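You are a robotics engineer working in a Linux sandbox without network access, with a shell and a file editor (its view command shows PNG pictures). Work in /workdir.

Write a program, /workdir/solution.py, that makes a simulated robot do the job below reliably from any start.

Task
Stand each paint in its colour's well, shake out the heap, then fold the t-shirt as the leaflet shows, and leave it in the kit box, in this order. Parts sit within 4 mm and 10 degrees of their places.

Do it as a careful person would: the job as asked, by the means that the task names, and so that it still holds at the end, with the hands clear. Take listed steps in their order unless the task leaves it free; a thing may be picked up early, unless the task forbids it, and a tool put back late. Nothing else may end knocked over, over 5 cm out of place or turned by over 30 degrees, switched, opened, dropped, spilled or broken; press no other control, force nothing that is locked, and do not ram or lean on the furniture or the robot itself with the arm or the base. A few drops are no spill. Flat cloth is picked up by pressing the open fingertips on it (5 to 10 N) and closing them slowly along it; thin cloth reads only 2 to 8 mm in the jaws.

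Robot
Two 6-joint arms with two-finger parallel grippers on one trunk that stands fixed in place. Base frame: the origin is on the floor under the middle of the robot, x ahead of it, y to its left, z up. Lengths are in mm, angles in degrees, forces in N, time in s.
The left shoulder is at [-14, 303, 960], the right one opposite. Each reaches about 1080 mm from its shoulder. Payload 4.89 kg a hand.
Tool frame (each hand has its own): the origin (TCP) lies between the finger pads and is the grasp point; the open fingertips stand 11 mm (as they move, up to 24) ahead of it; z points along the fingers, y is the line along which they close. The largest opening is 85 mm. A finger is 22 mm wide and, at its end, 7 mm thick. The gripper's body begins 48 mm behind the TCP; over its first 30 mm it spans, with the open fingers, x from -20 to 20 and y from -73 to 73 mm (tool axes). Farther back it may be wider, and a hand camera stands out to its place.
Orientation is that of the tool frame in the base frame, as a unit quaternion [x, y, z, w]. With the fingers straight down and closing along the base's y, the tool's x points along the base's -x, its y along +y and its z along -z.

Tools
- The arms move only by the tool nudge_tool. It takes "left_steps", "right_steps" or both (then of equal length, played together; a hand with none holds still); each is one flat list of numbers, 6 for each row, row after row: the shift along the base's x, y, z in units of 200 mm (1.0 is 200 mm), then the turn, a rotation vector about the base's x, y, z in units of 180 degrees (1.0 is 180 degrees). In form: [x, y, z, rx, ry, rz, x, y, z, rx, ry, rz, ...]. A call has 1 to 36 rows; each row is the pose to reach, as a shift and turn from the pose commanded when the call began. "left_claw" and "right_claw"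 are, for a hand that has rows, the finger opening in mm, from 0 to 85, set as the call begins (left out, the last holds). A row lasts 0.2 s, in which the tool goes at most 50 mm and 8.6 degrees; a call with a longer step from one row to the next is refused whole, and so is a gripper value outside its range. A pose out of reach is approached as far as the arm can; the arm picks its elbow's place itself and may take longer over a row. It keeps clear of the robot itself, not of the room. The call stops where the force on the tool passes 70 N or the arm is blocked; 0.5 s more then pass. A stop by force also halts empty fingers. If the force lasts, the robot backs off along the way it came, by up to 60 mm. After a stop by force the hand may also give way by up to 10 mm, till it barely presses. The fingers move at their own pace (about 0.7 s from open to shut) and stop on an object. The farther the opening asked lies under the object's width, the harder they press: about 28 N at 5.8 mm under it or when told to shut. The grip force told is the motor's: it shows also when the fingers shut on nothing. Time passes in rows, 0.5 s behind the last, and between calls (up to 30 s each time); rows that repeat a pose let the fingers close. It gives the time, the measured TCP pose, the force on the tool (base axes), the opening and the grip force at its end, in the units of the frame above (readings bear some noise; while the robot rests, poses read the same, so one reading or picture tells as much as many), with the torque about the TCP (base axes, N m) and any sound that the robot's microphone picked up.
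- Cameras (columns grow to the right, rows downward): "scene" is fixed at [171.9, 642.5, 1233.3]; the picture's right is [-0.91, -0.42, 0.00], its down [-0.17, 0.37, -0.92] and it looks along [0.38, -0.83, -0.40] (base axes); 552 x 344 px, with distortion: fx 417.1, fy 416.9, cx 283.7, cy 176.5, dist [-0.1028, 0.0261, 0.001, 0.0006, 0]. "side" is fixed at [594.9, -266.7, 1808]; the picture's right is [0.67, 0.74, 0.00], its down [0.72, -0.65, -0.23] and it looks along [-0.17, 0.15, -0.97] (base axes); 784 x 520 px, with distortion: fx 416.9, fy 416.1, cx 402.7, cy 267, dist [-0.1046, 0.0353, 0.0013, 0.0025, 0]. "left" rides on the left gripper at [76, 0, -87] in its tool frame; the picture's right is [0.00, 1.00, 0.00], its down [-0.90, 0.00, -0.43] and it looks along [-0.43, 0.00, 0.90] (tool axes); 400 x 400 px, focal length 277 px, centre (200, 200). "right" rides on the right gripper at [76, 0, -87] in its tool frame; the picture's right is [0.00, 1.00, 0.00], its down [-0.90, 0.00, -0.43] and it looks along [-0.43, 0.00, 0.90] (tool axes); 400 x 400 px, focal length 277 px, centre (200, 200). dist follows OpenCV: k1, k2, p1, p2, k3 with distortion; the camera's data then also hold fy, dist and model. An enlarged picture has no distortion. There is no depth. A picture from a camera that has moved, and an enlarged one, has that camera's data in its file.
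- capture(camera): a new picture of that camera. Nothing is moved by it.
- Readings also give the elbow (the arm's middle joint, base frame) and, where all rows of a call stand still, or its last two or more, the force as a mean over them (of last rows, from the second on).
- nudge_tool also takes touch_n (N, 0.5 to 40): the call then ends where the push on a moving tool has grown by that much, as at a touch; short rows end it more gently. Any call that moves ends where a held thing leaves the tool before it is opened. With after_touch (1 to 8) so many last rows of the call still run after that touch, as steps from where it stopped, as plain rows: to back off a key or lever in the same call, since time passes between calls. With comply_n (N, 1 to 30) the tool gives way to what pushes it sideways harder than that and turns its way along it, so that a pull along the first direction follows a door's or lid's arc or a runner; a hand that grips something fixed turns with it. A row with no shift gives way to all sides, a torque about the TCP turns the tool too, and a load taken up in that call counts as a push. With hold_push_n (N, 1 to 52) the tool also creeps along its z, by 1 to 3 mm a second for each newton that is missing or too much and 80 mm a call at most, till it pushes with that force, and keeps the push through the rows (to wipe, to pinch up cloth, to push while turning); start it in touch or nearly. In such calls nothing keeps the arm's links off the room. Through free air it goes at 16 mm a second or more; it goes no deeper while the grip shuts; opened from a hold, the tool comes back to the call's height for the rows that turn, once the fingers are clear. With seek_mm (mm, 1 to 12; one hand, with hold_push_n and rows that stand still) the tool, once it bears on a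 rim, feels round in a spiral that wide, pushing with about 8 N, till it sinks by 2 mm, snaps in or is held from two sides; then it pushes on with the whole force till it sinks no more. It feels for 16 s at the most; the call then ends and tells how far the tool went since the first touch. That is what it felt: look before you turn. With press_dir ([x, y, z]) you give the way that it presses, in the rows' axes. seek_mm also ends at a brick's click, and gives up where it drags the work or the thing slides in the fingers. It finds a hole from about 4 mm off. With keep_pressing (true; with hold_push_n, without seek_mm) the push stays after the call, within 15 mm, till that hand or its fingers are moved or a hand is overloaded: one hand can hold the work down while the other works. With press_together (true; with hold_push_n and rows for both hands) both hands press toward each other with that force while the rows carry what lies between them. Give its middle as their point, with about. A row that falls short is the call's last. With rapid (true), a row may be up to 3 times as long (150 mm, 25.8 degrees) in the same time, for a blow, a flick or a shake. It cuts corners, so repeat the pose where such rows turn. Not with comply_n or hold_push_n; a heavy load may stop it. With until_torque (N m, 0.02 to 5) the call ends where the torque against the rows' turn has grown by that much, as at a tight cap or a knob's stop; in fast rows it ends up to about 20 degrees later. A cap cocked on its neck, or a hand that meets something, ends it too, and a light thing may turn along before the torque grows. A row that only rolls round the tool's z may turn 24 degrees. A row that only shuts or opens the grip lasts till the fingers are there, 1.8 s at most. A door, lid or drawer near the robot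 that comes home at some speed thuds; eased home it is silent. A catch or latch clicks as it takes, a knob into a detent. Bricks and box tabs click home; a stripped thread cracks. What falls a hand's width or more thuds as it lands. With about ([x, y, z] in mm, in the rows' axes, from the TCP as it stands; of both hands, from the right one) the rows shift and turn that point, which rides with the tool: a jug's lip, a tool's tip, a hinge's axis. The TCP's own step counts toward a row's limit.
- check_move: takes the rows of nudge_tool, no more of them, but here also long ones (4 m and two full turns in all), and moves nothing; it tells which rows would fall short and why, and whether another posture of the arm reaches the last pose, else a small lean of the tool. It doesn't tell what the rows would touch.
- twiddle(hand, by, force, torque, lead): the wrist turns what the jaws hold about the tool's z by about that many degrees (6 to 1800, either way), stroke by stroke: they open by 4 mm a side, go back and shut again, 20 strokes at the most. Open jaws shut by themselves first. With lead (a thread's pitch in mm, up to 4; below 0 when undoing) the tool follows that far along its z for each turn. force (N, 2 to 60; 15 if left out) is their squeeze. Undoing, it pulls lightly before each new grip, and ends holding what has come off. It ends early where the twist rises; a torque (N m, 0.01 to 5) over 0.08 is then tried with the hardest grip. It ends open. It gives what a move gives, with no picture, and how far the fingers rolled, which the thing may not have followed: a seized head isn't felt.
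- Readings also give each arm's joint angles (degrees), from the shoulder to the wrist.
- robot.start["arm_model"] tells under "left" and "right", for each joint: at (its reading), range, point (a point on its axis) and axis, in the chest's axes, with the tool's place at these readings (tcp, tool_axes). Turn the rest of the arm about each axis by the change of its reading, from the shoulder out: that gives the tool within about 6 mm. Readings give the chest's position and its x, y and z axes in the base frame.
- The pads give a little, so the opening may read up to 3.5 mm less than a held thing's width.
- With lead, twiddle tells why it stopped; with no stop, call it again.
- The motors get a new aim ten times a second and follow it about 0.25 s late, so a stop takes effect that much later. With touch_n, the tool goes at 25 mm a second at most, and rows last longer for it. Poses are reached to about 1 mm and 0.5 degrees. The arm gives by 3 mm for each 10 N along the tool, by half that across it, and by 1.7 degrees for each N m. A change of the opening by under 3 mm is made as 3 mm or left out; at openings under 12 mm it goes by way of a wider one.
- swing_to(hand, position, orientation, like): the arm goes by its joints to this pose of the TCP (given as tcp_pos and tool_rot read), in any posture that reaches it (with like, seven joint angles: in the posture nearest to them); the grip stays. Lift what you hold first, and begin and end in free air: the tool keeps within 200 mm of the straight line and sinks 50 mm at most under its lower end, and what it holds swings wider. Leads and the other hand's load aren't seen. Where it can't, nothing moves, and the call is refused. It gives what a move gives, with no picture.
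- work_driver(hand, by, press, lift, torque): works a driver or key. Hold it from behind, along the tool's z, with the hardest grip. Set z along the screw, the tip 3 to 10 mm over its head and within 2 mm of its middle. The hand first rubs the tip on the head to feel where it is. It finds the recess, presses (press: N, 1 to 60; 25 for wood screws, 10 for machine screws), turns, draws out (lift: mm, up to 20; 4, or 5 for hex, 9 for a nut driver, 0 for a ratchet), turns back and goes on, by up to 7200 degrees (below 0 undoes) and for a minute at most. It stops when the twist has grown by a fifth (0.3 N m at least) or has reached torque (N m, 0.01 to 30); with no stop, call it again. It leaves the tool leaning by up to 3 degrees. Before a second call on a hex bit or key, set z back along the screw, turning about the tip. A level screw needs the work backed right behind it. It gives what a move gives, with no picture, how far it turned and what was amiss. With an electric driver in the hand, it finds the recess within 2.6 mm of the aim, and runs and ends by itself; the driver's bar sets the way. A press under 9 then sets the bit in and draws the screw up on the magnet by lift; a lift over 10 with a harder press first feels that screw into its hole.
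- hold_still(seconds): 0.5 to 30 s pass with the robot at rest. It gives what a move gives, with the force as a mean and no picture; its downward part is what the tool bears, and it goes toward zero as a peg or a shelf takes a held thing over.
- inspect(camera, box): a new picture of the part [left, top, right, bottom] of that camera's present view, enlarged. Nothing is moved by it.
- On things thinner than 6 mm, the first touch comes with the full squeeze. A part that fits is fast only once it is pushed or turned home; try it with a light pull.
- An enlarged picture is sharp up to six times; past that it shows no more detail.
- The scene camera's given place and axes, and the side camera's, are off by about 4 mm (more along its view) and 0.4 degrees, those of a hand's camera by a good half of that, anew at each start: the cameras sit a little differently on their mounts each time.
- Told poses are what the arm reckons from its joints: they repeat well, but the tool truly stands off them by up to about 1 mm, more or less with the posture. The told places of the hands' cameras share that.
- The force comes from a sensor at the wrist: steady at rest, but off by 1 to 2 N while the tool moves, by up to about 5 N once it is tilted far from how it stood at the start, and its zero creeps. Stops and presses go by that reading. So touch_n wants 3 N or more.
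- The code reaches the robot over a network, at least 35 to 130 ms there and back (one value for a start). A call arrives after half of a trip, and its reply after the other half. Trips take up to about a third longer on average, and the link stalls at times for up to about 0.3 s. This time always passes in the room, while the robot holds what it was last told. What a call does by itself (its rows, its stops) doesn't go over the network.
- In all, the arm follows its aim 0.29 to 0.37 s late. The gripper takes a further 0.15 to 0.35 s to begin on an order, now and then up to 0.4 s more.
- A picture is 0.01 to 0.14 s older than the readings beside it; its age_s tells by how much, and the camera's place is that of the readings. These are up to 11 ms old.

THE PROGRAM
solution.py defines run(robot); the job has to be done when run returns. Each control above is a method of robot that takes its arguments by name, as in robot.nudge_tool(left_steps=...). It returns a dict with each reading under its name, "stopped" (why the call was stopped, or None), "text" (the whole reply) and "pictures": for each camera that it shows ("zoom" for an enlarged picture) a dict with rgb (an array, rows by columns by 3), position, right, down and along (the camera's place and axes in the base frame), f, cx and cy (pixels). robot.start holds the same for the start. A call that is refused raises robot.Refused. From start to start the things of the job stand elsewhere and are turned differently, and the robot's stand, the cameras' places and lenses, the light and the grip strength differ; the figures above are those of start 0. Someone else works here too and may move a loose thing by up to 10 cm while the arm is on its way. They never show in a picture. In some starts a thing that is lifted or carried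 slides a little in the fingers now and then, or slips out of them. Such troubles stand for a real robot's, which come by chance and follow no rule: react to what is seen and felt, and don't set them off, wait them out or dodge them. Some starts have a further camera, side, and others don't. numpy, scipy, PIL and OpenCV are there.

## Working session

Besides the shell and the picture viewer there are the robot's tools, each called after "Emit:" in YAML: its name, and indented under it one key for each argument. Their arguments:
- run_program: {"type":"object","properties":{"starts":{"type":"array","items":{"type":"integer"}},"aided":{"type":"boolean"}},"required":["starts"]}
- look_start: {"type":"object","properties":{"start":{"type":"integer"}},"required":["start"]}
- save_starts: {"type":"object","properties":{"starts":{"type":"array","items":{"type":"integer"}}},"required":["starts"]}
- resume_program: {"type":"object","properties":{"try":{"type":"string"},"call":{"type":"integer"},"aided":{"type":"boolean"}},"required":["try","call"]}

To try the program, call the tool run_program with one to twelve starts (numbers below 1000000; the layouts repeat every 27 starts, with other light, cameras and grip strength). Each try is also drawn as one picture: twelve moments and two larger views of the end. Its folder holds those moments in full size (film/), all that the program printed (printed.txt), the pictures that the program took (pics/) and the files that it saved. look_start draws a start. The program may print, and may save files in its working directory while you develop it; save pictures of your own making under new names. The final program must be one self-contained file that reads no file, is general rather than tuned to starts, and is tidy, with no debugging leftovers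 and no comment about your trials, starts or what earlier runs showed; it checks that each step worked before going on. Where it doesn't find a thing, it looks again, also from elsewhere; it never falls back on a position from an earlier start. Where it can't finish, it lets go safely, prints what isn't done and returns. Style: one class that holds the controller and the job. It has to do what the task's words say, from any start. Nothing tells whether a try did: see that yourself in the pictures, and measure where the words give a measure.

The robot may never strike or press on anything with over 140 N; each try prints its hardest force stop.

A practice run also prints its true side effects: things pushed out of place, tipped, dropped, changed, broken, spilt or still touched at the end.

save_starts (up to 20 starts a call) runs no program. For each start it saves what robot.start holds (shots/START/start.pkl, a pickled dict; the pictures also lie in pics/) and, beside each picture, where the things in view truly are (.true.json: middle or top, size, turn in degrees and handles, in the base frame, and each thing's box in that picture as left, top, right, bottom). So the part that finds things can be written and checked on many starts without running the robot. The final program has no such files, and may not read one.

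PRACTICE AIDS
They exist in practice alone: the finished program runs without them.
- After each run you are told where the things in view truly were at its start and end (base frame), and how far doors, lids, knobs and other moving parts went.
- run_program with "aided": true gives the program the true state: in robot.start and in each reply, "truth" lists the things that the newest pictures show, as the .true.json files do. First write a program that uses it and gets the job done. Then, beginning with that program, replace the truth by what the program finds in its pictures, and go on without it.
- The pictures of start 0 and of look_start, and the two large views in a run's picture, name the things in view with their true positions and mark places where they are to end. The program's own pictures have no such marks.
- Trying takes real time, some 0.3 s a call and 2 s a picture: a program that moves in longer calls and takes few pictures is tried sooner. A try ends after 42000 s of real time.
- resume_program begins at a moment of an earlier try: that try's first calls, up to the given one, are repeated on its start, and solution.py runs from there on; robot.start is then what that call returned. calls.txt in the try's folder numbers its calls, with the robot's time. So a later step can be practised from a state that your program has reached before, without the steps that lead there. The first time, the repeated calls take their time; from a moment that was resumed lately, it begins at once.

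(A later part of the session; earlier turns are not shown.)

```bash
cd /workdir && cat src/a_geometry.py src/c_control.py
```

```text
"""Stands the paints in their wells, then shakes out the t-shirt, folds it and lays it in the kit box.

A pose is (x, y, z, yaw, lean x, lean y): the fingers point straight down, close across the yaw's
heading, and are then leant by so many degrees toward x and y. A place is (x, y, yaw) on the table.
"""
import itertools
import time

import cv2
import numpy as np
from scipy.optimize import least_squares, minimize
from scipy.spatial.transform import Rotation

TABLE, FLOOR, BAR, RIM, LID, SEAT = 740.0, 745.0, 760.0, 774.0, 788.0, 799.0
SIDE = {"left": 1, "right": -1}
OTHER = {"left": "right", "right": "left"}
UP = np.array([0.0, 0.0, 1.0])
RISE = np.array([0.0, 0.0, 1.0, 0.0, 0.0, 0.0])
CAMERA = np.array([76.0, 0.0, -87.0])
FAST, APART, TALL = 85, 65, 270
TIME_LIMIT = 30000

BOX, HOLLOW = np.array([128.0, 169.0]), np.array([0.0, -25.0])
WELLS = np.array([(41 * k - 102.5, 140.5) for k in range(6)])
HUES = {"red": 0, "orange": 23, "green": 116, "blue": 222, "purple": 264, "shirt": 44, "table": 164}
COLOURS = [*HUES, "black", "pale"]
PAINTS = ["red", "orange", "green", "blue", "purple", "black"]

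# The flat shirt, along it from the collar line and across it from its middle; then its size when folded.
LENGTH, BODY = 430, 160
HALF = np.array([(18, 0), (0, 52), (30, 145), (75, 255), (165, 205), (145, BODY), (LENGTH, BODY)], float)
SHIRT = np.concatenate([HALF, HALF[:0:-1] * (1, -1)])
FOLDED = np.array([220.0, 180.0])


class Miss(Exception):
    """A step did not work out."""


def vec(*values):
    return np.array(values, float)


def norm(v):
    return np.linalg.norm(v, axis=-1)


def unit(v):
    v = np.asarray(v, float)
    return v / np.maximum(norm(v), 1e-9)[..., None]


def heading(angle):
    return np.stack([np.cos(np.radians(angle)), np.sin(np.radians(angle))], -1)


def bearing(v):
    return np.degrees(np.arctan2(v[..., 1], v[..., 0]))


def wrap(angle, period=360):
    return (angle + period / 2) % period - period / 2


def excess(value, limit):
    return np.maximum(value - limit, 0)


def put(place, points):
    """Points given in the frame of a place, in the base frame."""
    return place[:2] + np.asarray(points) @ heading(place[2] + vec(0, 90))


def local(place, points):
    return (np.asarray(points) - place[:2]) @ heading(place[2] + vec(0, 90)).T


def beyond(box, points):
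    """How far points lie outside the box's walls."""
    return (abs(local(box, points)) - BOX).max(-1)


def grid(low, high, cell):
    lines = (np.arange(a, b + cell / 2, cell, dtype=np.float32) for a, b in zip(low, high))
    return np.stack(np.meshgrid(*lines, indexing="ij"), -1)


def rectangle(half):
    return half * np.array([(-1, -1), (1, -1), (1, 1), (-1, 1)])


def along(polygon, step):
    sides = zip(polygon, np.roll(polygon, -1, 0))
    return np.concatenate([np.linspace(a, b, int(norm(b - a) / step) + 1, endpoint=False) for a, b in sides])


def pose(xy, z, yaw=0, lean=0):
    return vec(xy[0], xy[1], z, yaw, *(lean * heading(yaw)))


def axes(q):
    zero = np.zeros_like(q[..., 3])
    lean = Rotation.from_rotvec(np.stack([q[..., 5], -q[..., 4], zero], -1), degrees=True)
    yaw = Rotation.from_rotvec(np.stack([zero, zero, q[..., 3]], -1), degrees=True)
    return (lean * yaw).as_matrix() * vec(-1, 1, -1)


def tip_of(q):
    return q[..., :3] + 24 * axes(q)[..., 2]


def drawn_in(width):
    """How far the fingertips draw back when they open this wide."""
    return 13 * (width / 85) ** 2.6


def over(xy, z, yaw=0, lean=-12):
    """The pose that has the hand's camera at this point."""
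    q = pose(xy, z, yaw, lean)
    q[:3] -= axes(q) @ CAMERA
    return q


def foot(hand):
    return vec(60, 420 * SIDE[hand], 960)


def outward(hand, xy):
    return bearing(np.asarray(xy)[..., :2] - foot(hand)[:2])


def natural(hand, xy, yaw, period=360):
    """The same yaw, as near as can be to the middle of the wrist's range."""
    middle = outward(hand, xy) + SIDE[hand] * 15
    return middle + wrap(yaw - middle, period)


def arm(hand, poses):
    """Stretch, wrist roll and a chain of balls (x, y, z, radius) of the arm for each pose."""
    q = np.atleast_2d(poses)
    frame, tcp, base = axes(q), q[:, :3], np.tile(foot(hand), (len(q), 1))
    x, z = frame[..., 0], frame[..., 2]
    w3 = tcp - 242 * z
    radius = norm((w3 - base)[:, :2])
    pan = bearing(w3 - base) + SIDE[hand] * np.degrees(np.arcsin(np.minimum(134 / radius, 1)))
    ahead = np.c_[heading(pan), np.zeros(len(q))]
    link = unit(np.cross(z, np.cross(UP, ahead)))
    n = SIDE[hand] * np.cross(UP, ahead)
    w2 = w3 - 100 * link
    w1 = w2 + 134 * n
    stretch = np.where(radius > 170, norm(w1 - base), 0.0)
    roll = np.degrees(np.arctan2((np.cross(z, link) * x).sum(1), -(link * x).sum(1)))
    roll = q[:, 3] - pan + wrap(roll - q[:, 3] + pan)
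    bend = np.arccos(np.clip((stretch**2 + 425**2 - 392**2) / (850 * stretch + 1e-9), -1, 1))
    lift = (np.arctan2(((w1 - base) * ahead).sum(1), (w1 - base)[:, 2]) - bend)[:, None]
    elbow = base + 425 * (np.sin(lift) * ahead + np.cos(lift) * UP)
    links = [(base - 160 * UP, base + 10 * UP, 65), (base, base - 150 * n, 60),
             (base - 138 * n, elbow - 138 * n, 50), (elbow - 150 * n, elbow, 58),
             (elbow, w1, 42), (w1 + 20 * n, w2, 42), (w2 - 20 * link, w3, 42),
             (w3 - 20 * z, tcp - 75 * z, 42), (tcp + frame @ CAMERA, tcp + frame @ vec(40, 0, -110), 25),
             (tcp + frame @ vec(0, 45, -55), tcp + frame @ vec(0, -45, -55), 22)]
    balls = [np.c_[a + (b - a) * f, np.full(len(q), r)] for a, b, r in links for f in np.linspace(0, 1, 6)]
    return stretch, roll, np.stack(balls, 1)


def gaps(a, b):
    """The distance from each ball of the chain a to the chain b, pose by pose."""
    a, b = np.float32(a), np.float32(b)
    p, q = a[..., :3], b[..., :3]
    square = (p * p).sum(2)[:, :, None] + (q * q).sum(2)[:, None] - 2 * p @ q.transpose(0, 2, 1)
    return (np.sqrt(np.maximum(square, 0)) - a[:, :, None, 3] - b[:, None, :, 3]).min(2)


def strain(hand, poses, other=None, leaflet=None):
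    """How far each pose is from being easy for the arm, and clear of the other arm and of the leaning leaflet."""
    stretch, roll, balls = arm(hand, poses)
    cost = 5 * excess(stretch, 800) + 3 * excess(215, stretch) + 3 * excess(abs(roll), 155)
    cost += 3 * excess(30, gaps(balls[:, :18], balls[:, 36:]).min(1))
    cost += 3 * excess(TABLE + 30, (balls[:, 24:, 2] - balls[:, 24:, 3]).min(1))
    if other is not None:
        cost += 2 * excess(APART, gaps(balls, arm(OTHER[hand], other)[2]).min(1))
    if leaflet is not None:
        height, radius = balls[:, 24:, 2] - TABLE, balls[:, 24:, 3]
        beside = lookup(leaflet, balls[:, 24:, :2] - np.multiply.outer(np.minimum(height, TALL) - radius, (0.45, 0)))
        cost += 2 * excess(radius + 20, np.hypot(excess(beside, 0), excess(height, TALL))).max(1)
    return cost


def leeway(hand, q, work):
    """How near each ball of the arm in this pose comes to the other arm in any of the work's poses."""
    return gaps(arm(hand, q)[2], arm(OTHER[hand], work)[2]).min(0)


def aside(hand, work):
    """A resting pose that leaves the other arm room for these poses."""
    spots = [vec(x, y * SIDE[hand]) for x, y in ((580, 480), (540, 620), (420, 760), (250, 860), (560, 380))]
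    rests = [pose(xy, 1120, outward(hand, xy)) for xy in spots]
    return min(rests, key=lambda rest: (excess(2 * APART, leeway(hand, rest, work))**3).sum())


def vantage(hand, xy, height):
    """The pose from which the hand's camera looks at this point from as nearly above as is easy."""
    slants = np.arange(0, 46, 5)
    q = np.array([over(xy - height * np.tan(np.radians(slant)) * heading(yaw), TABLE + height, yaw, 0.8 * slant - 12)
                  for slant in slants for yaw in (0, outward(hand, xy))])
    return q[(strain(hand, q) + np.repeat(slants, 2) + abs(q[:, 3]) / 20).argmin()]


def overhead(hand, xy, z, yaw):
    """The yaw, this one if it is easy, at which the hand's camera can be right above this point."""
    q = np.array([over(xy, z, natural(hand, xy, yaw + turn), 0) for turn in (0, 90, -90, 180)])
    return q[(strain(hand, q, aside(OTHER[hand], q)) + (0, 10, 10, 10)).argmin(), 3]


def in_air(hand, tip, yaw, twist, near):
    """Poses, with their costs, that have the fingertips at this point (x, y, height over the table)."""
    middle = outward(hand, tip)
    leans = [(0, 0), near[4:]] + [size * heading(middle + way) for size in (8, 16, 26, 36, 48, 60)
                                  for way in (0, 35, -35, 75, -75, 130, -130, 180)]
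    q = np.array([(*tip + TABLE * UP, yaw + turn, *lean) for turn in {-twist, 0, twist} for lean in leans])
    q[:, :3] -= 24 * axes(q)[..., 2]
    lean = norm(q[:, 4:])
    return q, 0.4 * lean + lean**2 / 200 + 0.5 * abs(q[:, 3] - yaw) + 0.3 * norm((q - near)[:, 3:])


def on_table(xy, yaw, width, twist):
    """Poses, with their costs, that set both open fingertips on the table, one on each side of xy."""
    leans = (0, 4, -4, 8, -8, *range(-38, -8, 6), *range(14, 39, 6))
    turn, lean = (a.ravel() for a in np.meshgrid(np.arange(-twist, twist + 1, 15), leans))
    ahead = heading(yaw + turn)
    q = np.c_[xy + ahead * np.clip(lean, -10, 10)[:, None], TABLE + 11 * abs(np.sin(np.radians(lean))),
              yaw + turn, lean[:, None] * ahead]
    q[:, :3] -= (24 - drawn_in(width)) * axes(q)[..., 2]
    return q, abs(lean) + lean**2 / 50 + 0.6 * abs(turn)


def easiest(options, leaflet):
    """Of each hand's poses and costs, the poses that go best together."""
    ranked = {}
    for hand, (q, cost) in options.items():
        cost = cost + strain(hand, q, leaflet=leaflet)
        order = cost.argsort()[:28]
        ranked[hand] = q[order], cost[order]
    picks = (0, 0)
    if len(options) == 2:
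        (a, cost_a), (b, cost_b) = ((arm(hand, q)[2], cost) for hand, (q, cost) in ranked.items())
        if gaps(a[:1], b[:1]).min() < APART:
            costs = cost_a[:, None] + cost_b + [2 * excess(APART, gaps(balls[None], b).min(1)) for balls in a]
            picks = np.unravel_index(costs.argmin(), costs.shape)
    return {hand: ranked[hand][0][pick] for hand, pick in zip(options, picks)}


def route(starts, tracks, twist, leaflet):
    """The hands' paths from their starts along tracks: rows of the fingertips' x, y, height and turn."""
    paths = {hand: [starts[hand]] for hand in tracks}
    for rows in zip(*tracks.values()):
        options = {hand: in_air(hand, vec(*row[:3]), starts[hand][3] + row[3], twist, paths[hand][-1])
                   for hand, row in zip(tracks, rows)}
        for hand, q in easiest(options, leaflet).items():
            paths[hand].append(q)
    return paths


def effort(paths, leaflet):
    """The greatest strain on the way, when the hands go through these poses in step."""
    dense = {hand: np.concatenate(np.linspace(path[:-1], path[1:], 8)) for hand, path in paths.items()}
    return max(strain(hand, dense[hand], dense.get(OTHER[hand]), leaflet).max() for hand in dense)


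def arch(start, end, drop):
    """The track on which an edge is folded over."""
    rise = 0.35 * norm(end - start)
    return [(*start + f * (end - start), drop * f + rise * np.sin(np.pi * f), 0) for f in (0.12, 0.3, 0.5, 0.7, 0.88, 1)]


MAP = grid((100, -600), (1100, 1100), 2)


class Job:
    """The two arms' controller, and the job that is done with it."""

    def __init__(self, robot):
        self.robot = robot
        self.state = robot.start
        self.box = self.white = self.leaflet = self.spot = self.hub = self.park = self.middle = None
        self.bias, self.pinching, self.ends, self.shunned = {}, [], [], []
        self.astray, self.deadline = False, time.time() + TIME_LIMIT
        self.t0 = time.time()  #dev
        self.truth = {t['name']: t for t in robot.start.get('truth', [])}  #dev
        self.file = open('log.txt', 'w')  #dev

#dev{
    def note(self, *a):
        print(*a, file=self.file, flush=True)

    def log(self, s):
        st = self.state
        self.note(f"[{st['t']:.1f}s real {time.time()-self.t0:.0f}] {s} " + ' '.join(f"{h[0].upper()}{self.at(h).round().astype(int).tolist()} o{st[h+'_opening']} F{st[h+'_force']}" for h in SIDE))
        if hasattr(self.robot, 'tag'): self.robot.tag = s

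    def shirt(self):
        t = self.truth.get('yellow t-shirt')
        if t: self.note('    shirt', np.int32(t['own_corners']).tolist(), t['neck'], t['lies_open'], t['top_z'])
        return t

#dev}
    # The controller

    def call(self, name, **args):
        try:
            reply = getattr(self.robot, name)(**args)
        except self.robot.Refused as refusal:
            raise Miss(f"the robot refused: {refusal}") from refusal
        if "left_tcp_pos" in reply:
            self.state = reply
        if reply.get('truth'): self.truth.update({t['name']: t for t in reply['truth']})  #dev
        if reply.get('stopped'): self.note('  stopped:', reply['stopped'][:110])  #dev
        return reply

    def at(self, hand):
        frame = Rotation.from_quat(self.state[hand + "_tool_rot"]).as_matrix()
        lean = np.degrees(np.arccos(np.clip(-frame[2, 2], -1, 1))) * unit(frame[:2, 2])
        ahead = Rotation.from_rotvec([-lean[1], lean[0], 0], degrees=True).apply(-frame[:, 0])
        joints = self.state[hand + "_joint angles"]
        near = SIDE[hand] * (joints[6] - joints[0])
        return vec(*self.state[hand + "_tcp_pos"], near + wrap(bearing(ahead) - near), *lean)

    def force(self, hand):
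        return vec(*self.state[hand + "_force"])

    def opening(self, hand):
        return self.state[hand + "_opening"]

    def play(self, paths, claws=None, **options):
        """Runs through lists of poses, one for each hand; tells whether it came to their ends."""
        origins = {hand: self.at(hand) for hand in paths}
        for first in range(0, len(next(iter(paths.values()))), 36):
            args = dict(options)
            for hand, path in paths.items():
                origin, rows = path[first - 1] if first else origins[hand], np.array(path[first:first + 36])
                turns = Rotation.from_matrix(axes(rows) @ axes(origin).T).as_rotvec() / np.pi
                args[hand + "_steps"] = np.c_[(rows - origin)[:, :3] / 200, turns].ravel().tolist()
                if claws and hand in claws:
                    args[hand + "_claw"] = float(claws[hand])
            if self.call("nudge_tool", **args)["stopped"]:
                return False
        for h in paths:  #dev
            if np.abs(self.at(h) - paths[h][-1]).max() > 6: self.note('  SHORT', h, (self.at(h) - paths[h][-1]).round())  #dev
        return all(abs(self.at(hand) - path[-1]).max() < 12 for hand, path in paths.items())

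    def move(self, goals, step=45, claws=None, wait=0, rest=0, **options):
        """Takes each hand through its goal poses, at step mm a row, with still rows before and after."""
        goals = {hand: goal if isinstance(goal, list) else [goal] for hand, goal in goals.items()}
        paths = {hand: [self.at(hand)] * (wait + 1) for hand in goals}
        turn = 8.2 * max(1, step / 45)
        for k in range(max(map(len, goals.values()))):
            legs = {hand: goal[min(k, len(goal) - 1)] - paths[hand][-1] for hand, goal in goals.items()}
            rows = int(0.999 + max(max(norm(d[:3]) / step, (abs(d[3]) + norm(d[4:])) / turn) for d in legs.values()))
            for hand, leg in legs.items():
                paths[hand] += list(paths[hand][-1] + np.outer(np.linspace(0, 1, rows + 1)[1:], leg))
        if step > 48:
            options["rapid"] = True
        return self.play({hand: path[1:] + path[-1:] * max(rest, len(path) < 2) for hand, path in paths.items()}, claws, **options)

    def go(self, goals, **options):
        if not self.move(goals, **options):
            raise Miss("an arm did not get where it was sent")

    def grip(self, claws, rows=1, **options):
        for hand, opening in claws.items():
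            options.update({hand + "_claw": float(opening), hand + "_steps": [0.0] * 6 * rows})
        self.call("nudge_tool", **options)

    def release(self, hands, width, rise=60):
        self.move({hand: self.at(hand) + rise * RISE for hand in hands}, claws=dict.fromkeys(hands, width), wait=4, step=30)

    def snap(self, camera):
        return self.call("capture", camera=camera)["pictures"][camera]

    def reach(self, goals, width, work=()):
        """Takes open hands to these poses, above all on the table and clear of each other; an idle hand makes room."""
        start = {hand: self.at(hand) + excess(LID + 60, self.at(hand)[2]) * RISE for hand in SIDE}
        ends = dict(goals)
        for hand in goals:
            if OTHER[hand] not in goals:
                poses = [*np.linspace(start[hand], goals[hand], 6), *work]
                idle = start[OTHER[hand]]
                in_way = idle[2] < TABLE + 300 or leeway(OTHER[hand], idle, poses).min() < APART + 25
                ends[OTHER[hand]] = aside(OTHER[hand], poses) if in_way else idle
        stops = {hand: [(start[hand] + ends[hand]) / 2, ends[hand], start[hand], aside(hand, ends[OTHER[hand]])]
                 for hand in SIDE}
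        ways = ({hand: [start[hand], stop, ends[hand]] for hand, stop in zip(SIDE, pair)}
                for pair in itertools.product(*stops.values()))
        paths = min(ways, key=lambda way: effort(way, self.leaflet) + sum(norm(np.diff(path, axis=0)).sum() for path in way.values()) / 100)
        return self.move(paths, claws=dict.fromkeys(goals, width), step=FAST, rest=1)

    def plan(self, pinches, tracks, width, twist=0, hands=None):
        """The easiest paths on which a hand each takes a pinch (x, y, yaw) along a track."""
        plans = []
        for order in [hands] if hands else itertools.permutations(SIDE, len(pinches)):
            for spins in itertools.product((0, 180), repeat=len(pinches)):
                starts = easiest({hand: on_table(pinch[:2], natural(hand, pinch, pinch[2] + spin), width, twist)
                                  for hand, pinch, spin in zip(order, pinches, spins)}, self.leaflet)
                shifted = {hand: track + vec(*(tip_of(starts[hand]) - pinch)[:2], 0, 0)
                           for hand, pinch, track in zip(order, pinches, tracks)}
                paths = route(starts, shifted, twist, self.leaflet)
                cost = effort(paths, self.leaflet)
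                for hand, path in paths.items():
                    leans = norm(np.array(path)[:, 4:])
                    cost += (leans.mean() + leans[0]) / 2 + abs(arm(hand, path)[1]).max() / 24
                plans.append((cost, paths))
        return min(plans, key=lambda option: option[0])[1]

    def look(self, hand, q, width=85):
        self.reach({hand: q}, width)
        return self.snap(hand)
```

```bash
cd /workdir && cat src/b_vision.py src/d_box.py
```

```text
def project(view, points):
    d = np.asarray(points, np.float32) - np.float32(view["position"])
    depth = d @ np.float32(view["along"])
    uv = np.stack([d @ np.float32(view[axis]) for axis in ("right", "down")], -1) / np.maximum(depth, 1)[..., None]
    uv = uv * view["f"] + (view["cx"], view["cy"])
    uv[depth <= 1] = -1e4
    return np.float32(uv.clip(-1e4, 1e4))


def sample(view, xy, z, image=None):
    """What the picture shows at these points of a level plane."""
    uv = project(view, np.concatenate([xy, np.full_like(xy[..., :1], z)], -1)) - 0.5
    return cv2.remap(view["rgb"] if image is None else image, uv[..., 0], uv[..., 1], cv2.INTER_LINEAR)


def chroma(image):
    image = cv2.GaussianBlur(image.astype(np.float32), (0, 0), 1)
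    return image / (image.sum(-1, keepdims=True) + 12)


def green(image):
    c = chroma(image)
    return c[..., 1] - c[..., 0] > 0.05


def yellow(image):
    c = chroma(image)
    return (c[..., 0] - c[..., 2] > 0.2) & (c[..., 1] - c[..., 2] > 0.12)


def coloured(image, white, colour):
    """Where the image has this colour, given how the box's white looks in it."""
    hue, saturation, value = cv2.split(cv2.cvtColor(np.float32(image / white), cv2.COLOR_RGB2HSV))
    label = abs(wrap(hue[..., None] - vec(*HUES.values()))).argmin(-1)
    label[(saturation < 0.26) | (value < 0.22)] = COLOURS.index("black")
    label[(saturation < 0.26) & (value > 0.54) | (value == 0)] = COLOURS.index("pale")
    return label == COLOURS.index(colour)


def disc(size):
    return cv2.getStructuringElement(cv2.MORPH_ELLIPSE, (size, size))


def share(mask, size):
    """The part of a disc round each cell that the mask fills."""
    return cv2.filter2D(np.float32(mask), -1, disc(size) / disc(size).sum(), borderType=cv2.BORDER_CONSTANT)


def peak(score, xy):
    index = np.unravel_index(score.argmax(), score.shape)
    return score[index], np.float64(xy[index])


def find_circle(view, white, colour, xy, z, radius, reach):
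    """The middle of a lid or ring of this colour near xy, or None."""
    patch = xy + grid((-reach - 25,) * 2, (reach + 25,) * 2, 0.25)
    image = sample(view, patch, z)
    likeness = np.clip(2 - 3.2 * (image / white).max(-1), 0, 1) if colour == "black" else coloured(image, white, colour)
    out = norm(grid((-25, -25), (25, 25), 0.25)) - radius
    kernel = -out * np.exp(-out**2 / 4) / (out + radius + 1)
    response = cv2.filter2D(np.float32(likeness), -1, kernel / kernel[out < 0].sum())
    score, middle = peak(response * (norm(patch - xy) <= reach), patch)
    if hasattr(find_circle, 'seen'): find_circle.seen = score  #dev
    return middle if score > 0.4 else None


def white_of(view, box):
    pixels = sample(view, put(box, grid(-BOX + 8, BOX - 8, 4)), RIM).reshape(-1, 3)
    pixels = pixels[pixels.min(1) > 70]
    return np.percentile(pixels if len(pixels) else view["rgb"].reshape(-1, 3), 65, axis=0)


def well_shares(view, box, white):
    """How much of each paint's colour each well shows."""
    patches = [sample(view, put(box, well + grid((-14, -14), (14, 14), 2)), BAR) for well in WELLS]
    return np.array([[coloured(patch, white, colour).mean() for colour in PAINTS] for patch in patches])


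def fit_box(view, guess, level):
    """The place near a guess where the box's outline lies on the picture's edges."""
    edge = along(rectangle(BOX), 4)
    normals = np.sign(edge) * (abs(edge) >= BOX - 1e-6)
    solid = cv2.GaussianBlur(np.float32(~green(view["rgb"])), (0, 0), 3)
    light = np.minimum(view["rgb"][..., 0], np.float32(1.5 * level))

    def mismatch(fit, image, reach):
        inner, outer = (put(fit, edge * (1 + fit[3] / 170) + way * reach * normals)[None] for way in (-1, 1))
        return (sample(view, outer, RIM, image) - sample(view, inner, RIM, image)).mean()

    fit = vec(*guess, 0)
    for image, reach in ((solid, 10), (light, 3), (light, 1)):
        simplex = np.vstack([fit, fit + reach * np.diag((1, 1, 0.4, 0.3 * (image is light)))])
        options = {"initial_simplex": simplex, "xatol": 0.05}
        fit = minimize(mismatch, fit, (image, reach), "Nelder-Mead", options=options).x
    return fit[:3]


def find_box(view):
    """The box's place, with the wells toward its y, or None."""
    xy = MAP[::3, ::3]
    image = sample(view, xy, RIM)
    table = green(image)
    if table.sum() < 500:
        return None
    level = np.median(image[table][:, 1])
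    pale = np.float32(np.clip(image[..., 0] / level - 0.6, 0, 1) * ~table)
    window, scores = grid((-240, -240), (240, 240), 6), []
    for yaw in range(0, 180, 3):
        out = beyond(vec(0, 0, yaw), window)
        inner, outer = (out < 0) & (out > -24), (out > 4) & (out < 24)
        template = np.float32(inner / inner.sum() - outer / outer.sum())
        scores.append(cv2.filter2D(pale, -1, template, borderType=cv2.BORDER_CONSTANT))
    places, score = np.dstack([xy, 3 * np.argmax(scores, 0)]), np.max(scores, 0)
    fits = []
    for _ in range(4):
        guess = peak(score, places)[1]
        score[norm(xy - guess[:2]) < 22] = 0
        box = fit_box(view, guess, level)
        for place in (box, box - (0, 0, 180)):
            shares = well_shares(view, place, white_of(view, box))
            if len(set(shares.argmax(1)[shares.max(1) > 0.45])) >= 5:
                fits.append((shares.max(1).sum(), *place))
    return vec(*max(fits)[1:]) if fits else None


def lookup(field, xy):
    """A map's values at these points."""
    cell = np.float32((np.reshape(xy, (1, -1, 2)) - MAP[0, 0]) / 2).reshape(-1, 1, 2)
    parts = [cv2.remap(field, part[..., 1], part[..., 0], cv2.INTER_LINEAR, borderMode=cv2.BORDER_REPLICATE)
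             for part in np.array_split(cell, len(cell) // 30000 + 1)]
    return np.concatenate(parts).reshape(np.shape(xy)[:-1])


def depth_in(mask):
    """How far each point of the map is inside the mask; below zero outside."""
    inside, outside = (cv2.distanceTransform(np.uint8(part), cv2.DIST_L2, 5) for part in (mask, ~mask))
    return 2 * (inside - outside) - np.float32(2 * mask - 1)


def lay_out(room):
    """Places for the flat shirt, for turning the box and for the box to wait, given the distance to obstacles."""
    spots, choices = grid((200, -160), (320, 200), 10), []
    needed = np.vstack([along(SHIRT, 30), (LENGTH - 20, BODY + 45), (LENGTH + 25, BODY + 45)])
    for yaw in (0, -5, -10, -15, -20):
        clear = np.minimum(lookup(room, spots[:, :, None] + put(vec(0, 0, yaw), needed)), 25)
        front = np.minimum(lookup(room, spots), 60)
        merit = clear.min(-1) + clear.mean(-1) + 0.2 * front - 0.03 * spots[..., 0] - 0.08 * abs(spots[..., 1] + 30) + yaw / 2
        choices.append((merit.max(), *peak(merit, spots)[1], yaw))
    spot = vec(*max(choices)[1:])
    lanes = grid((400, -100), (520, spot[1] + 560), 10)
    lane = lanes[np.minimum(lookup(room, lanes[:, 20:]).min(1), 230).argmax(), :17]
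    hub = peak(np.minimum(lookup(room, lane), 230) - 0.05 * abs(lane[:, 1]), lane)[1]
    return spot, hub, vec(hub[0], spot[1] + 450, -90)


def contours(mask):
    return cv2.findContours(np.uint8(mask), cv2.RETR_EXTERNAL, cv2.CHAIN_APPROX_NONE)[0]


def filled(contour):
    return cv2.fillPoly(np.zeros(MAP.shape[:2], np.uint8), [contour], 1) > 0


def outline(mask):
    cells = max(contours(mask), key=len)[:, 0]
    return np.float64(MAP[cells[:, 1], cells[:, 0]])


def find_cloth(view, z=TABLE + 4):
    """The shirt on the map: the largest yellow patch that has the table round it, or None."""
    image = sample(view, MAP, z)
    table = green(image)
    top = cv2.findNonZero(cv2.erode(np.uint8(table), disc(5)))
    if top is None:
        return None
    cloth = cv2.morphologyEx(np.uint8(yellow(image) & filled(cv2.convexHull(top))), cv2.MORPH_CLOSE, disc(5))
    patches = [filled(contour) for contour in contours(cloth) if cv2.contourArea(contour) > 1500]
    patches = [patch for patch in patches if table[cv2.dilate(np.uint8(patch), disc(11)) > patch].mean() > 0.2]
    return max(patches, key=np.sum, default=None)


def find_leaflet(view, room):
    """For each point of the map, its distance from what stands on the table beyond the box."""
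    standing = filled(cv2.convexHull(cv2.findNonZero(np.uint8(room > 10)))) & (room < 0) & (MAP[..., 0] > 500)
    heap = find_cloth(view)
    if heap is not None:
        standing &= depth_in(heap) < -16
    standing = max(contours(cv2.morphologyEx(np.uint8(standing), cv2.MORPH_OPEN, disc(11))), key=cv2.contourArea, default=None)
    return None if standing is None else -depth_in(filled(standing))


def print_area(view, cloth):
    """How much of the print shows, in square mm."""
    plain = yellow(sample(view, MAP, TABLE + 4))
    return 4 * (~plain & (depth_in(cloth) > 8)).sum()


def find_tip(cloth, merit):
    """The sharp point of the outline that has most merit, and the way into the cloth from it."""
    points = outline(cloth)
    score = merit(points) - 150 * lookup(share(cloth, 31), points) - 2 * excess(195, points[:, 0])
    tip = points[score.argmax()]
    return tip, unit(MAP[cloth & (norm(MAP - tip) < 45)].mean(0) - tip)


def find_hem(cloth, yaw):
    """How badly the far end of the cloth fits a hem with straight sides, and the shirt's place by that hem."""
    depth = depth_in(cloth)
    edge = along(np.array([(LENGTH - 160, BODY), (LENGTH, BODY), (LENGTH, -BODY), (LENGTH - 160, -BODY)]), 8)
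    edge = edge[edge[:, 0] > LENGTH - 160]
    corners = cv2.approxPolyDP(np.float32(outline(cloth)), 8, True)[:, 0]
    fits = [(np.inf, 0, 0, yaw)]
    for a, b in itertools.permutations(np.float64(corners), 2):
        turn = yaw + wrap(bearing(a - b) - 90 - yaw)
        place = vec(*(a + b) / 2 - LENGTH * heading(turn), turn)
        if abs(turn - yaw) < 45 and abs(norm(a - b) - 2 * BODY) < 70 and lookup(depth, put(place, (LENGTH - 80, 0))) > 50:
            fit = least_squares(lambda change: lookup(depth, put(place + change - 1, edge)), np.ones(3),
                                diff_step=0.3, loss="soft_l1", f_scale=3)
            if abs(turn + fit.x[2] - yaw) < 40:
                fits.append((abs(fit.fun).mean(), *place + fit.x - 1))
    misfit, *place = min(fits)
    return misfit, vec(*place)


def nearest(cloth, xy, inset):
    """The point nearest to xy that lies so far inside the cloth."""
    points = MAP[depth_in(cloth) > inset]
    return np.float64(points[norm(points - xy).argmin()])


def edge_of(cloth, shirt, axis, way, band):
    """How far the cloth reaches one way along an axis of the shirt, within a band across that axis."""
    points = local(shirt, outline(cloth))
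    points = points[(points[:, 1 - axis] > band[0]) & (points[:, 1 - axis] < band[1]), axis]
    if not len(points):
        raise Miss("the t-shirt is not where it was")
    return np.median(points[way * points > (way * points).max() - 14]) + way


def centred(cloth, shirt, band):
    """The shirt's place anew, from its top edge and its sides within a band."""
    middle = np.mean([edge_of(cloth, shirt, 1, side, band) for side in SIDE.values()])
    return vec(*put(shirt, (edge_of(cloth, shirt, 0, -1, (-90, 90)), middle)), shirt[2])


def find_cuff(cloth, shirt, side):
    """Where to pinch the sleeve of this side, in the shirt's frame."""
    points = local(shirt, MAP[depth_in(cloth) > 13])
    points = points[(side * points[:, 1] > BODY - 60) & (points[:, 0] < 110 + side * points[:, 1] - 140)]
    if not len(points):
        raise Miss("a sleeve is not to be seen")
    reach = points @ heading(side * 61)
    return points[reach > reach.max() - 6].mean(0)


def find_packet(view, box):
    """The points of the cloth that lies in or on the box, in the box's frame, and which of them show the print."""
    xy = grid(-BOX - 60, BOX + 60, 2)
    plain = yellow(sample(view, put(box, xy), FLOOR + 14)) & (abs(xy - (0, 150)) > (BOX[0], 32)).any(-1)
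    cloth = np.zeros(plain.shape, np.uint8)
    cv2.fillPoly(cloth, sorted(contours(cv2.morphologyEx(np.uint8(plain), cv2.MORPH_OPEN, disc(3))), key=cv2.contourArea)[-1:], 1)
    return xy[cloth > 0], ~plain[cloth > 0]
    # The box and the paints

    def survey(self):
        """Finds the box from above, and shares out the free part of the table."""
        for shift in ((0, 0), (110, -130), (0, 180)):
            self.reach({hand: over(vec(370, 130 + 190 * side) + shift, TABLE + 720, 0, -8) for hand, side in SIDE.items()}, 85)
            views = [self.snap(hand) for hand in ("right", "left")]
            found = [box for box in map(find_box, views) if box is not None]
            if found:
                break
        else:
            raise Miss("the kit box is not to be seen")
        self.box = found[0]
        free = beyond(self.box, MAP) < 22
        for view in views:
            free |= green(sample(view, MAP, TABLE))
        room = depth_in(cv2.morphologyEx(np.uint8(free), cv2.MORPH_CLOSE, disc(9)) > 0)
        self.spot, self.hub, self.park = lay_out(room)
        self.leaflet = find_leaflet(views[0], room)
        self.log(f'survey {self.box.round(1)} spot {self.spot} hub {self.hub} park {self.park}')  #dev

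    def above_box(self, hand, height):
        return over(put(self.box, HOLLOW), TABLE + height, natural(hand, self.box, self.box[2], 180))

    def see_box(self, hand):
        """Looks at the box from close above, and follows it if it has been moved."""
        for height in (410, 410, 700, 410, 700, 410):
            view = self.look(hand, self.above_box(hand, height))
            last, box = self.box, find_box(view)
            if box is not None:
                self.box, self.white = box, white_of(view, box)
                if height < 500 and norm((box - last)[:2]) < 25:
                    return view
        raise Miss("the kit box is not to be seen")

    def pinpoint(self, hand, colour, xy, z, radius, reach, yaw):
        """The middle of a lid or a well's ring, as seen from right above it."""
        for _ in range(3):
            view = self.look(hand, over(xy, z + 190, yaw, 0), 44)
            middle = find_circle(view, white_of(view, self.box), colour, xy, z, radius, reach)
            if middle is None:
                break
            if norm(middle - xy) < 12:
                return middle - put(vec(0, 0, yaw), self.bias.get(hand, (0, 0)))
            xy = middle
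        raise Miss(f"the {colour} paint or its well is not where it was")

    def calibrate(self, hand, colour, xy):
        """Finds how the camera sits on its mount, by looking at one lid from two opposite sides."""
        yaw = natural(hand, xy, outward(hand, xy) + 105 * SIDE[hand])
        first, second = (self.pinpoint(hand, colour, xy, LID, 15, 25, turn) for turn in (yaw, yaw - 180 * SIDE[hand]))
        if norm(first - second) > 18:
            raise Miss("the paint moved while it was looked at")
        self.bias[hand] = local(vec(0, 0, yaw), (first - second) / 2)
        self.log(f'bias {self.bias[hand].round(2)}')  #dev

    def loose_paints(self, view, wells):
        """Where each paint is that does not stand in its well; None where it is not seen."""
        xy = put(self.box, grid(-BOX - 110, BOX + 110, 1))
        image, inside = sample(view, xy, LID), beyond(self.box, xy) < 0
        eye = np.array(view["position"])
        below = eye[:2] + (xy - eye[:2]) * (eye[2] - BAR) / (eye[2] - LID)
        places = {}
        for colour, well in wells.items():
            well, mask = put(self.box, well), coloured(image, self.white, colour)
            lid = norm(xy - well) < 10.5
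            dark, light = np.percentile((image[lid] / self.white).max(1), (4, 96))
            if light - dark > 0.2 or (light > 0.75 if colour == "black" else mask[lid].mean() < 0.9):
                mask &= norm(below - well) > 22
                score, middle = peak((share(mask, 25) - 0.7 * share(mask, 61)) * (0.5 + 0.5 * inside), xy)
                places[colour] = middle if score > 0.25 else None
        return places

    def stand_paints(self):
        """Stands the paints in their wells, those nearest to the wells first, with the hand that has it easier."""
        spots = put(self.box, [*WELLS[::5], *rectangle(vec(70, 90))])
        work = {side: [q for xy in spots for yaw in [natural(side, xy, self.box[2], 180)]
                       for q in (pose(xy, LID, yaw), over(xy, LID + 190, overhead(side, xy, LID + 190, yaw), 0))]
                for side in SIDE}
        hands = sorted(SIDE, key=lambda side: strain(side, work[side], aside(OTHER[side], work[side])).max())
        self.reach({hands[1]: aside(hands[1], work[hands[0]]), hands[0]: self.at(hands[0])}, 85)
        wells, misses = None, 0
        for _ in range(20):
            hand = hands[misses % 6 > 3]
            try:
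                view = self.see_box(hand)
                wells = wells or dict(zip(PAINTS, WELLS[well_shares(view, self.box, self.white).argmax(0)]))
                loose = self.loose_paints(view, wells)
                self.log(f'box {self.box.round(1)} loose ' + str({k: v if v is None else local(self.box, v).round().tolist() for k, v in loose.items()}))  #dev
                if not loose:
                    return
                seen = {colour: xy for colour, xy in loose.items() if xy is not None}
                if not seen:
                    raise Miss(f"the {' and the '.join(loose)} paint is not to be seen")
                colour = sorted(seen, key=lambda name: -local(self.box, seen[name])[1])[misses // 2 % len(seen)]
                if hand not in self.bias:
                    self.calibrate(hand, colour, seen[colour])
                self.stand_paint(hand, colour, seen.pop(colour), wells[colour], list(seen.values()))
                misses = 0
            except Miss as miss:
                misses += 1
                self.log(f'MISS {miss}')  #dev
                self.let_go()
        raise Miss("not all paints stand in their wells")

    def stand_paint(self, hand, colour, lid, well, others):
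        """Takes a paint by its lid and stands it in its well; one that is askew is first stood on the box's floor."""
        well = put(self.box, well)
        yaw = natural(hand, (lid + well) / 2, self.box[2], 180)
        well = self.pinpoint(hand, colour, well, BAR, 19.5, 9, overhead(hand, well, BAR + 190, yaw))
        lid = self.pinpoint(hand, colour, lid, LID, 15, 30, overhead(hand, lid, LID + 190, yaw))
        raised = (abs(local(self.box, lid) - (0, 148)) < (BOX[0], 36)).all()
        self.go({hand: [pose(lid, SEAT + 70, yaw), pose(lid, SEAT + 22 + 15 * raised, yaw)]}, step=25, rest=1)
        self.go({hand: pose(lid, SEAT + 5 * raised, yaw)}, touch_n=6)
        self.grip({hand: 24})
        self.log(f'gripped {colour} {lid.round(1)} {self.truth.get(colour + " fabric paint", {}).get("centre")}')  #dev
        if not 27 < self.opening(hand) < 41:
            raise Miss(f"the {colour} paint is not between the fingers")
        if not raised and self.opening(hand) < 32.5:
            before = well - 45 * heading(self.box[2] + 90)
            crowded = any(norm(np.linspace(lid, before, 30) - other).min() < 44 for other in others)
            z = SEAT + (52 if crowded or beyond(self.box, lid) > 0 else 26)
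            if self.move({hand: [pose(xy, z, yaw) for xy in (lid, before, well)]}, step=25, rest=1):
                self.move({hand: pose(well, SEAT + 20, yaw)}, step=15, rest=1)
                self.move({hand: pose(well, SEAT - 0.5, yaw)}, touch_n=4)
                self.log(f'down {self.at(hand).round(1)}')  #dev
                if self.at(hand)[2] > SEAT + 10 and self.opening(hand) > 27:
                    self.grip({hand: 24}, 2, hold_push_n=7, seek_mm=4)
                    self.log(f'SEEK {self.at(hand).round(1)} {self.state["text"][:300]}')  #dev
        if self.opening(hand) < 27:
            raise Miss(f"the {colour} paint slipped out of the fingers")
        if norm(self.at(hand)[:2] - well) > 6 or self.at(hand)[2] > SEAT + 8 or raised:
            free = self.free_floor(others)
            self.move({hand: [pose(xy, SEAT + 60, yaw) for xy in (self.at(hand), free)] + [pose(free, SEAT + 8, yaw)]}, step=25)
            self.move({hand: pose(free, SEAT - 14, yaw)}, touch_n=4)
            self.log('set on the floor')  #dev
        self.release([hand], 42)

    def free_floor(self, others):
        """The point of the box's floor that is farthest from the other loose paints, and near the wells."""
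        spots = put(self.box, grid((-60, -70), (60, 50), 10))
        room = np.min([norm(spots - other) for other in others] + [np.full(spots.shape[:2], 80)], 0)
        return peak(room - 0.05 * norm(spots - put(self.box, (0, 50))), spots)[1]

    def slide_box(self, goal):
        """Takes the box by the bar that has the wells, and slides it to a place; it is turned at the hub."""
        for _ in range(8):
            self.see_box("left")
            start, end = self.box, vec(*goal[:2], self.box[2] + wrap(goal[2] - self.box[2]))
            self.log(f'box at {start.round()} goal {end.round()}')  #dev
            if norm((end - start)[:2]) < 12 and abs(end - start)[2] < 5:
                return
            keys = [start, end]
            if abs(end - start)[2] > 20:
                keys[1:1] = vec(*self.hub, start[2]), vec(*self.hub, end[2])
            places = np.vstack([start] + [np.linspace(a, b, 2 + int(max(norm((b - a)[:2]) / 30, abs(b - a)[2] / 6)))[1:]
                                          for a, b in zip(keys, keys[1:])])
            options = []
            for x, spin in itertools.product((-20.5, 20.5), (0, 180)):
                yaw = natural("left", put(start, (x, 141.5)), start[2] + spin) - start[2]
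                path = np.array([pose(put(place, (x, 141.5)), BAR + 10, place[2] + yaw) for place in places])
                easy = np.cumprod(strain("left", path) < 15).sum()
                options.append((easy - abs(arm("left", path)[1]).max() / 300, path[:easy]))
            path = max(options, key=lambda option: option[0])[1]
            if len(path) < 2:
                break
            self.reach({"left": path[0] + 75 * RISE}, 76, path)
            self.go({"left": path[0] + 30 * RISE}, step=20)
            if self.move({"left": path[0]}, touch_n=8):
                self.grip({"left": 40})
                self.log('bar')  #dev
                if 46 < self.opening("left") < 60:
                    self.move({"left": list(path[1:])}, step=48)
                    self.box = places[len(path) - 1]
                self.log(f'slid to {self.box.round()}')  #dev
            self.release(["left"], 72, 80)
        raise Miss("the kit box does not slide")

    def let_go(self):
        """Opens the hands that are down at the table, and lifts them."""
        for hand in SIDE:
            if self.at(hand)[2] < LID + 80:
                self.release([hand], min(self.opening(hand) + 14, 85))
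```

```bash
cd /workdir && cat v12.py sm.sh dry.sh && ls runs | tail -14 && python v12.py 015 150,157,135,138
```

```text
import glob,sys,re
from PIL import Image
import numpy as np
rows=[]
for s in sys.argv[2].split(','):
    d=f'runs/{sys.argv[1]}_start{s}'; z=sorted(glob.glob(d+'/pics/*zoom.png')); k=0
    for l in open(d+'/log.txt'):
        if re.match(r'\[.*?\] seen ',l): k+=1
        if l.startswith('  TRUTH'): break
    sc=[p for p in sorted(glob.glob(d+'/pics/*scene.png')) if p<z[k]][-1]
    a=Image.open(z[k-1]).convert('RGB'); w=a.width; a=a.crop((w*.25,w*.05,w*.75,w*.55)).resize((340,340),Image.LANCZOS)
    b=Image.open(z[k]).convert('RGB'); w=b.width; b=b.crop((w*.15,0,w*.85,w*.62)).resize((384,340),Image.LANCZOS)
    c=Image.open(sc).convert('RGB').crop((60,0,400,340))
    rows.append(np.hstack([np.array(x) for x in (a,c,b)]))
Image.fromarray(np.vstack(rows)).save('view/m.png')
#!/bin/bash
# compact summary of a batch: sm.sh 014
for d in runs/$1_start*; do echo "== ${d#*start} $(grep -E 'real' $d/log.txt | tail -n 1 | cut -d']' -f1)"; grep -E "HEMLAY|  top |  hem |MISS|BAD|in box|  packet|limit|blocked|taut|on the floor|Error|\.Miss|TUG" $d/log.txt | sed -e 's/ L\[.*//' -e 's/  hem \(\[[^]]*\]\|None\) \[\([^]]*\)\] print \([0-9]*\) area \([0-9]*\)[0-9][0-9][0-9]/h(\2 p\3 a\4)/' -e 's/ p0 / /' -e 's/  expect /x:/' -e 's/\[\([0-9.]*\)s real \([0-9]*\)\]/@\2/' -e 's/@[0-9]* taut/T/' -e 's/stopped: stopped in row//' -e 's/the force on the tool passed its//' -e 's/sleeves//' -e 's/HEMLAY//' | cut -c1-64 | tr '\n' '|' | tr -s ' '; echo; done
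#!/bin/bash
# dry run on two cores: dry.sh "0 1 2" "3 4 5"
cd /workdir; python fake3.py $1 > f1.txt 2>&1 &
mkdir -p /tmp/w2; cd /tmp/w2; ln -sf /workdir/shots /workdir/layouts.pkl .; python /workdir/fake3.py $2 > /workdir/f2.txt 2>&1
wait; cat /workdir/f1.txt /workdir/f2.txt | cut -c1-330
014_start129
014_start131
015_start135
015_start138
015_start140
015_start144
015_start145
015_start149
015_start150
015_start154
015_start157
015_start159
015_start160
015_start161
```

```bash
cd /workdir && for d in runs/015_*; do echo $d $(grep -h "strip\|packet\|in box" $d/log.txt | cut -c1-130 | head -3 | tr '\n' '|'); done; grep -h TRUTH runs/015_start135/log.txt | cut -c1-1200
```

```text
runs/015_start135 strip [227. -40. 3.] [421. 404.] [41. 58.]| packet [227. -34. 3.] 211 [188. 222.]| in box 177 225 fill 0.84 print 7664 [ -90. -133.] [92. 93.]|
runs/015_start138 strip [332. -18. -2.] [408. 407.] [54. 55.]| packet [329. -16. -2.] 221 [228. 180.]| in box 181 217 fill 0.90 print 7360 [ -86. -131.] [96. 87.]|
runs/015_start140 strip [267. -6. 2.] [426. 418.] [36. 44.]| packet [274. -2. 2.] 211 [188. 222.]| in box 186 228 fill 0.88 print 7116 [ -94. -139.] [92. 89.]|
runs/015_start144 strip [236. -7. 3.] [430. 412.] [32. 50.]| packet [239. -3. 3.] 217 [226. 184.]| in box 178 218 fill 0.89 print 7220 [ -90. -133.] [88. 87.]|
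runs/015_start145 strip [221. 11. -14.] [422. 416.] [40. 46.]| packet [225. 14. -14.] 209 [190. 214.]| in box 187 220 fill 0.85 print 6560 [-108. -143.] [84. 83.]|
runs/015_start149 strip [289. 13. 2.] [420. 414.] [42. 48.]| packet [292. 15. 2.] 210 [219. 176.]| in box 180 229 fill 0.85 print 6792 [ -90. -141.] [92. 87.]|
runs/015_start150 strip [264. -32. 1.] [430. 418.] [32. 44.]| packet [262. -25. 1.] 211 [196. 216.]| in box 190 206 fill 0.82 print 6316 [-104. -143.] [86. 63.]|
runs/015_start154 strip [290. -42. 3.] [424. 415.] [38. 47.]| packet [297. -43. 3.] 212 [178. 220.]| in box 177 216 fill 0.90 print 7364 [ -82. -135.] [96. 83.]|
runs/015_start157 strip [315. -21. 0.] [422. 414.] [40. 48.]| packet [315. -20. 0.] 212 [174. 218.]| in box 178 204 fill 0.88 print 6408 [ -92. -139.] [86. 65.]|
runs/015_start159 strip [219. 65. 2.] [414. 408.] [48. 54.]| packet [218. 67. 2.] 218 [222. 175.]| in box 171 218 fill 0.89 print 8032 [ -90. -139.] [90. 83.]|
runs/015_start160 strip [332. 58. 1.] [420. 412.] [42. 50.]| packet [339. 56. 1.] 208 [219. 176.]| in box 188 213 fill 0.88 print 7248 [-100. -139.] [90. 79.]|
runs/015_start161 strip [308. -27. -1.] [410. 404.] [52. 58.]| packet [310. -23. -1.] 216 [174. 226.]| in box 171 224 fill 0.92 print 8284 [ -86. -135.] [86. 89.]|
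  TRUTH {'name': 'yellow t-shirt', 'centre': [380.0, 222.0, 763.0], 'corners': [[297.0, 288.0, 761.0], [295.0, 153.0, 753.0], [507.0, 160.0, 752.0], [499.0, 316.0, 752.0]], 'top_z': 792.0, 'own_corners': [[442.0, 237.0, 750.0], [421.0, 179.0, 747.0], [445.0, 188.0, 752.0], [424.0, 253.0, 763.0]], 'lies_open': 0.25, 'neck': [503.0, 247.0, 747.0]}
```

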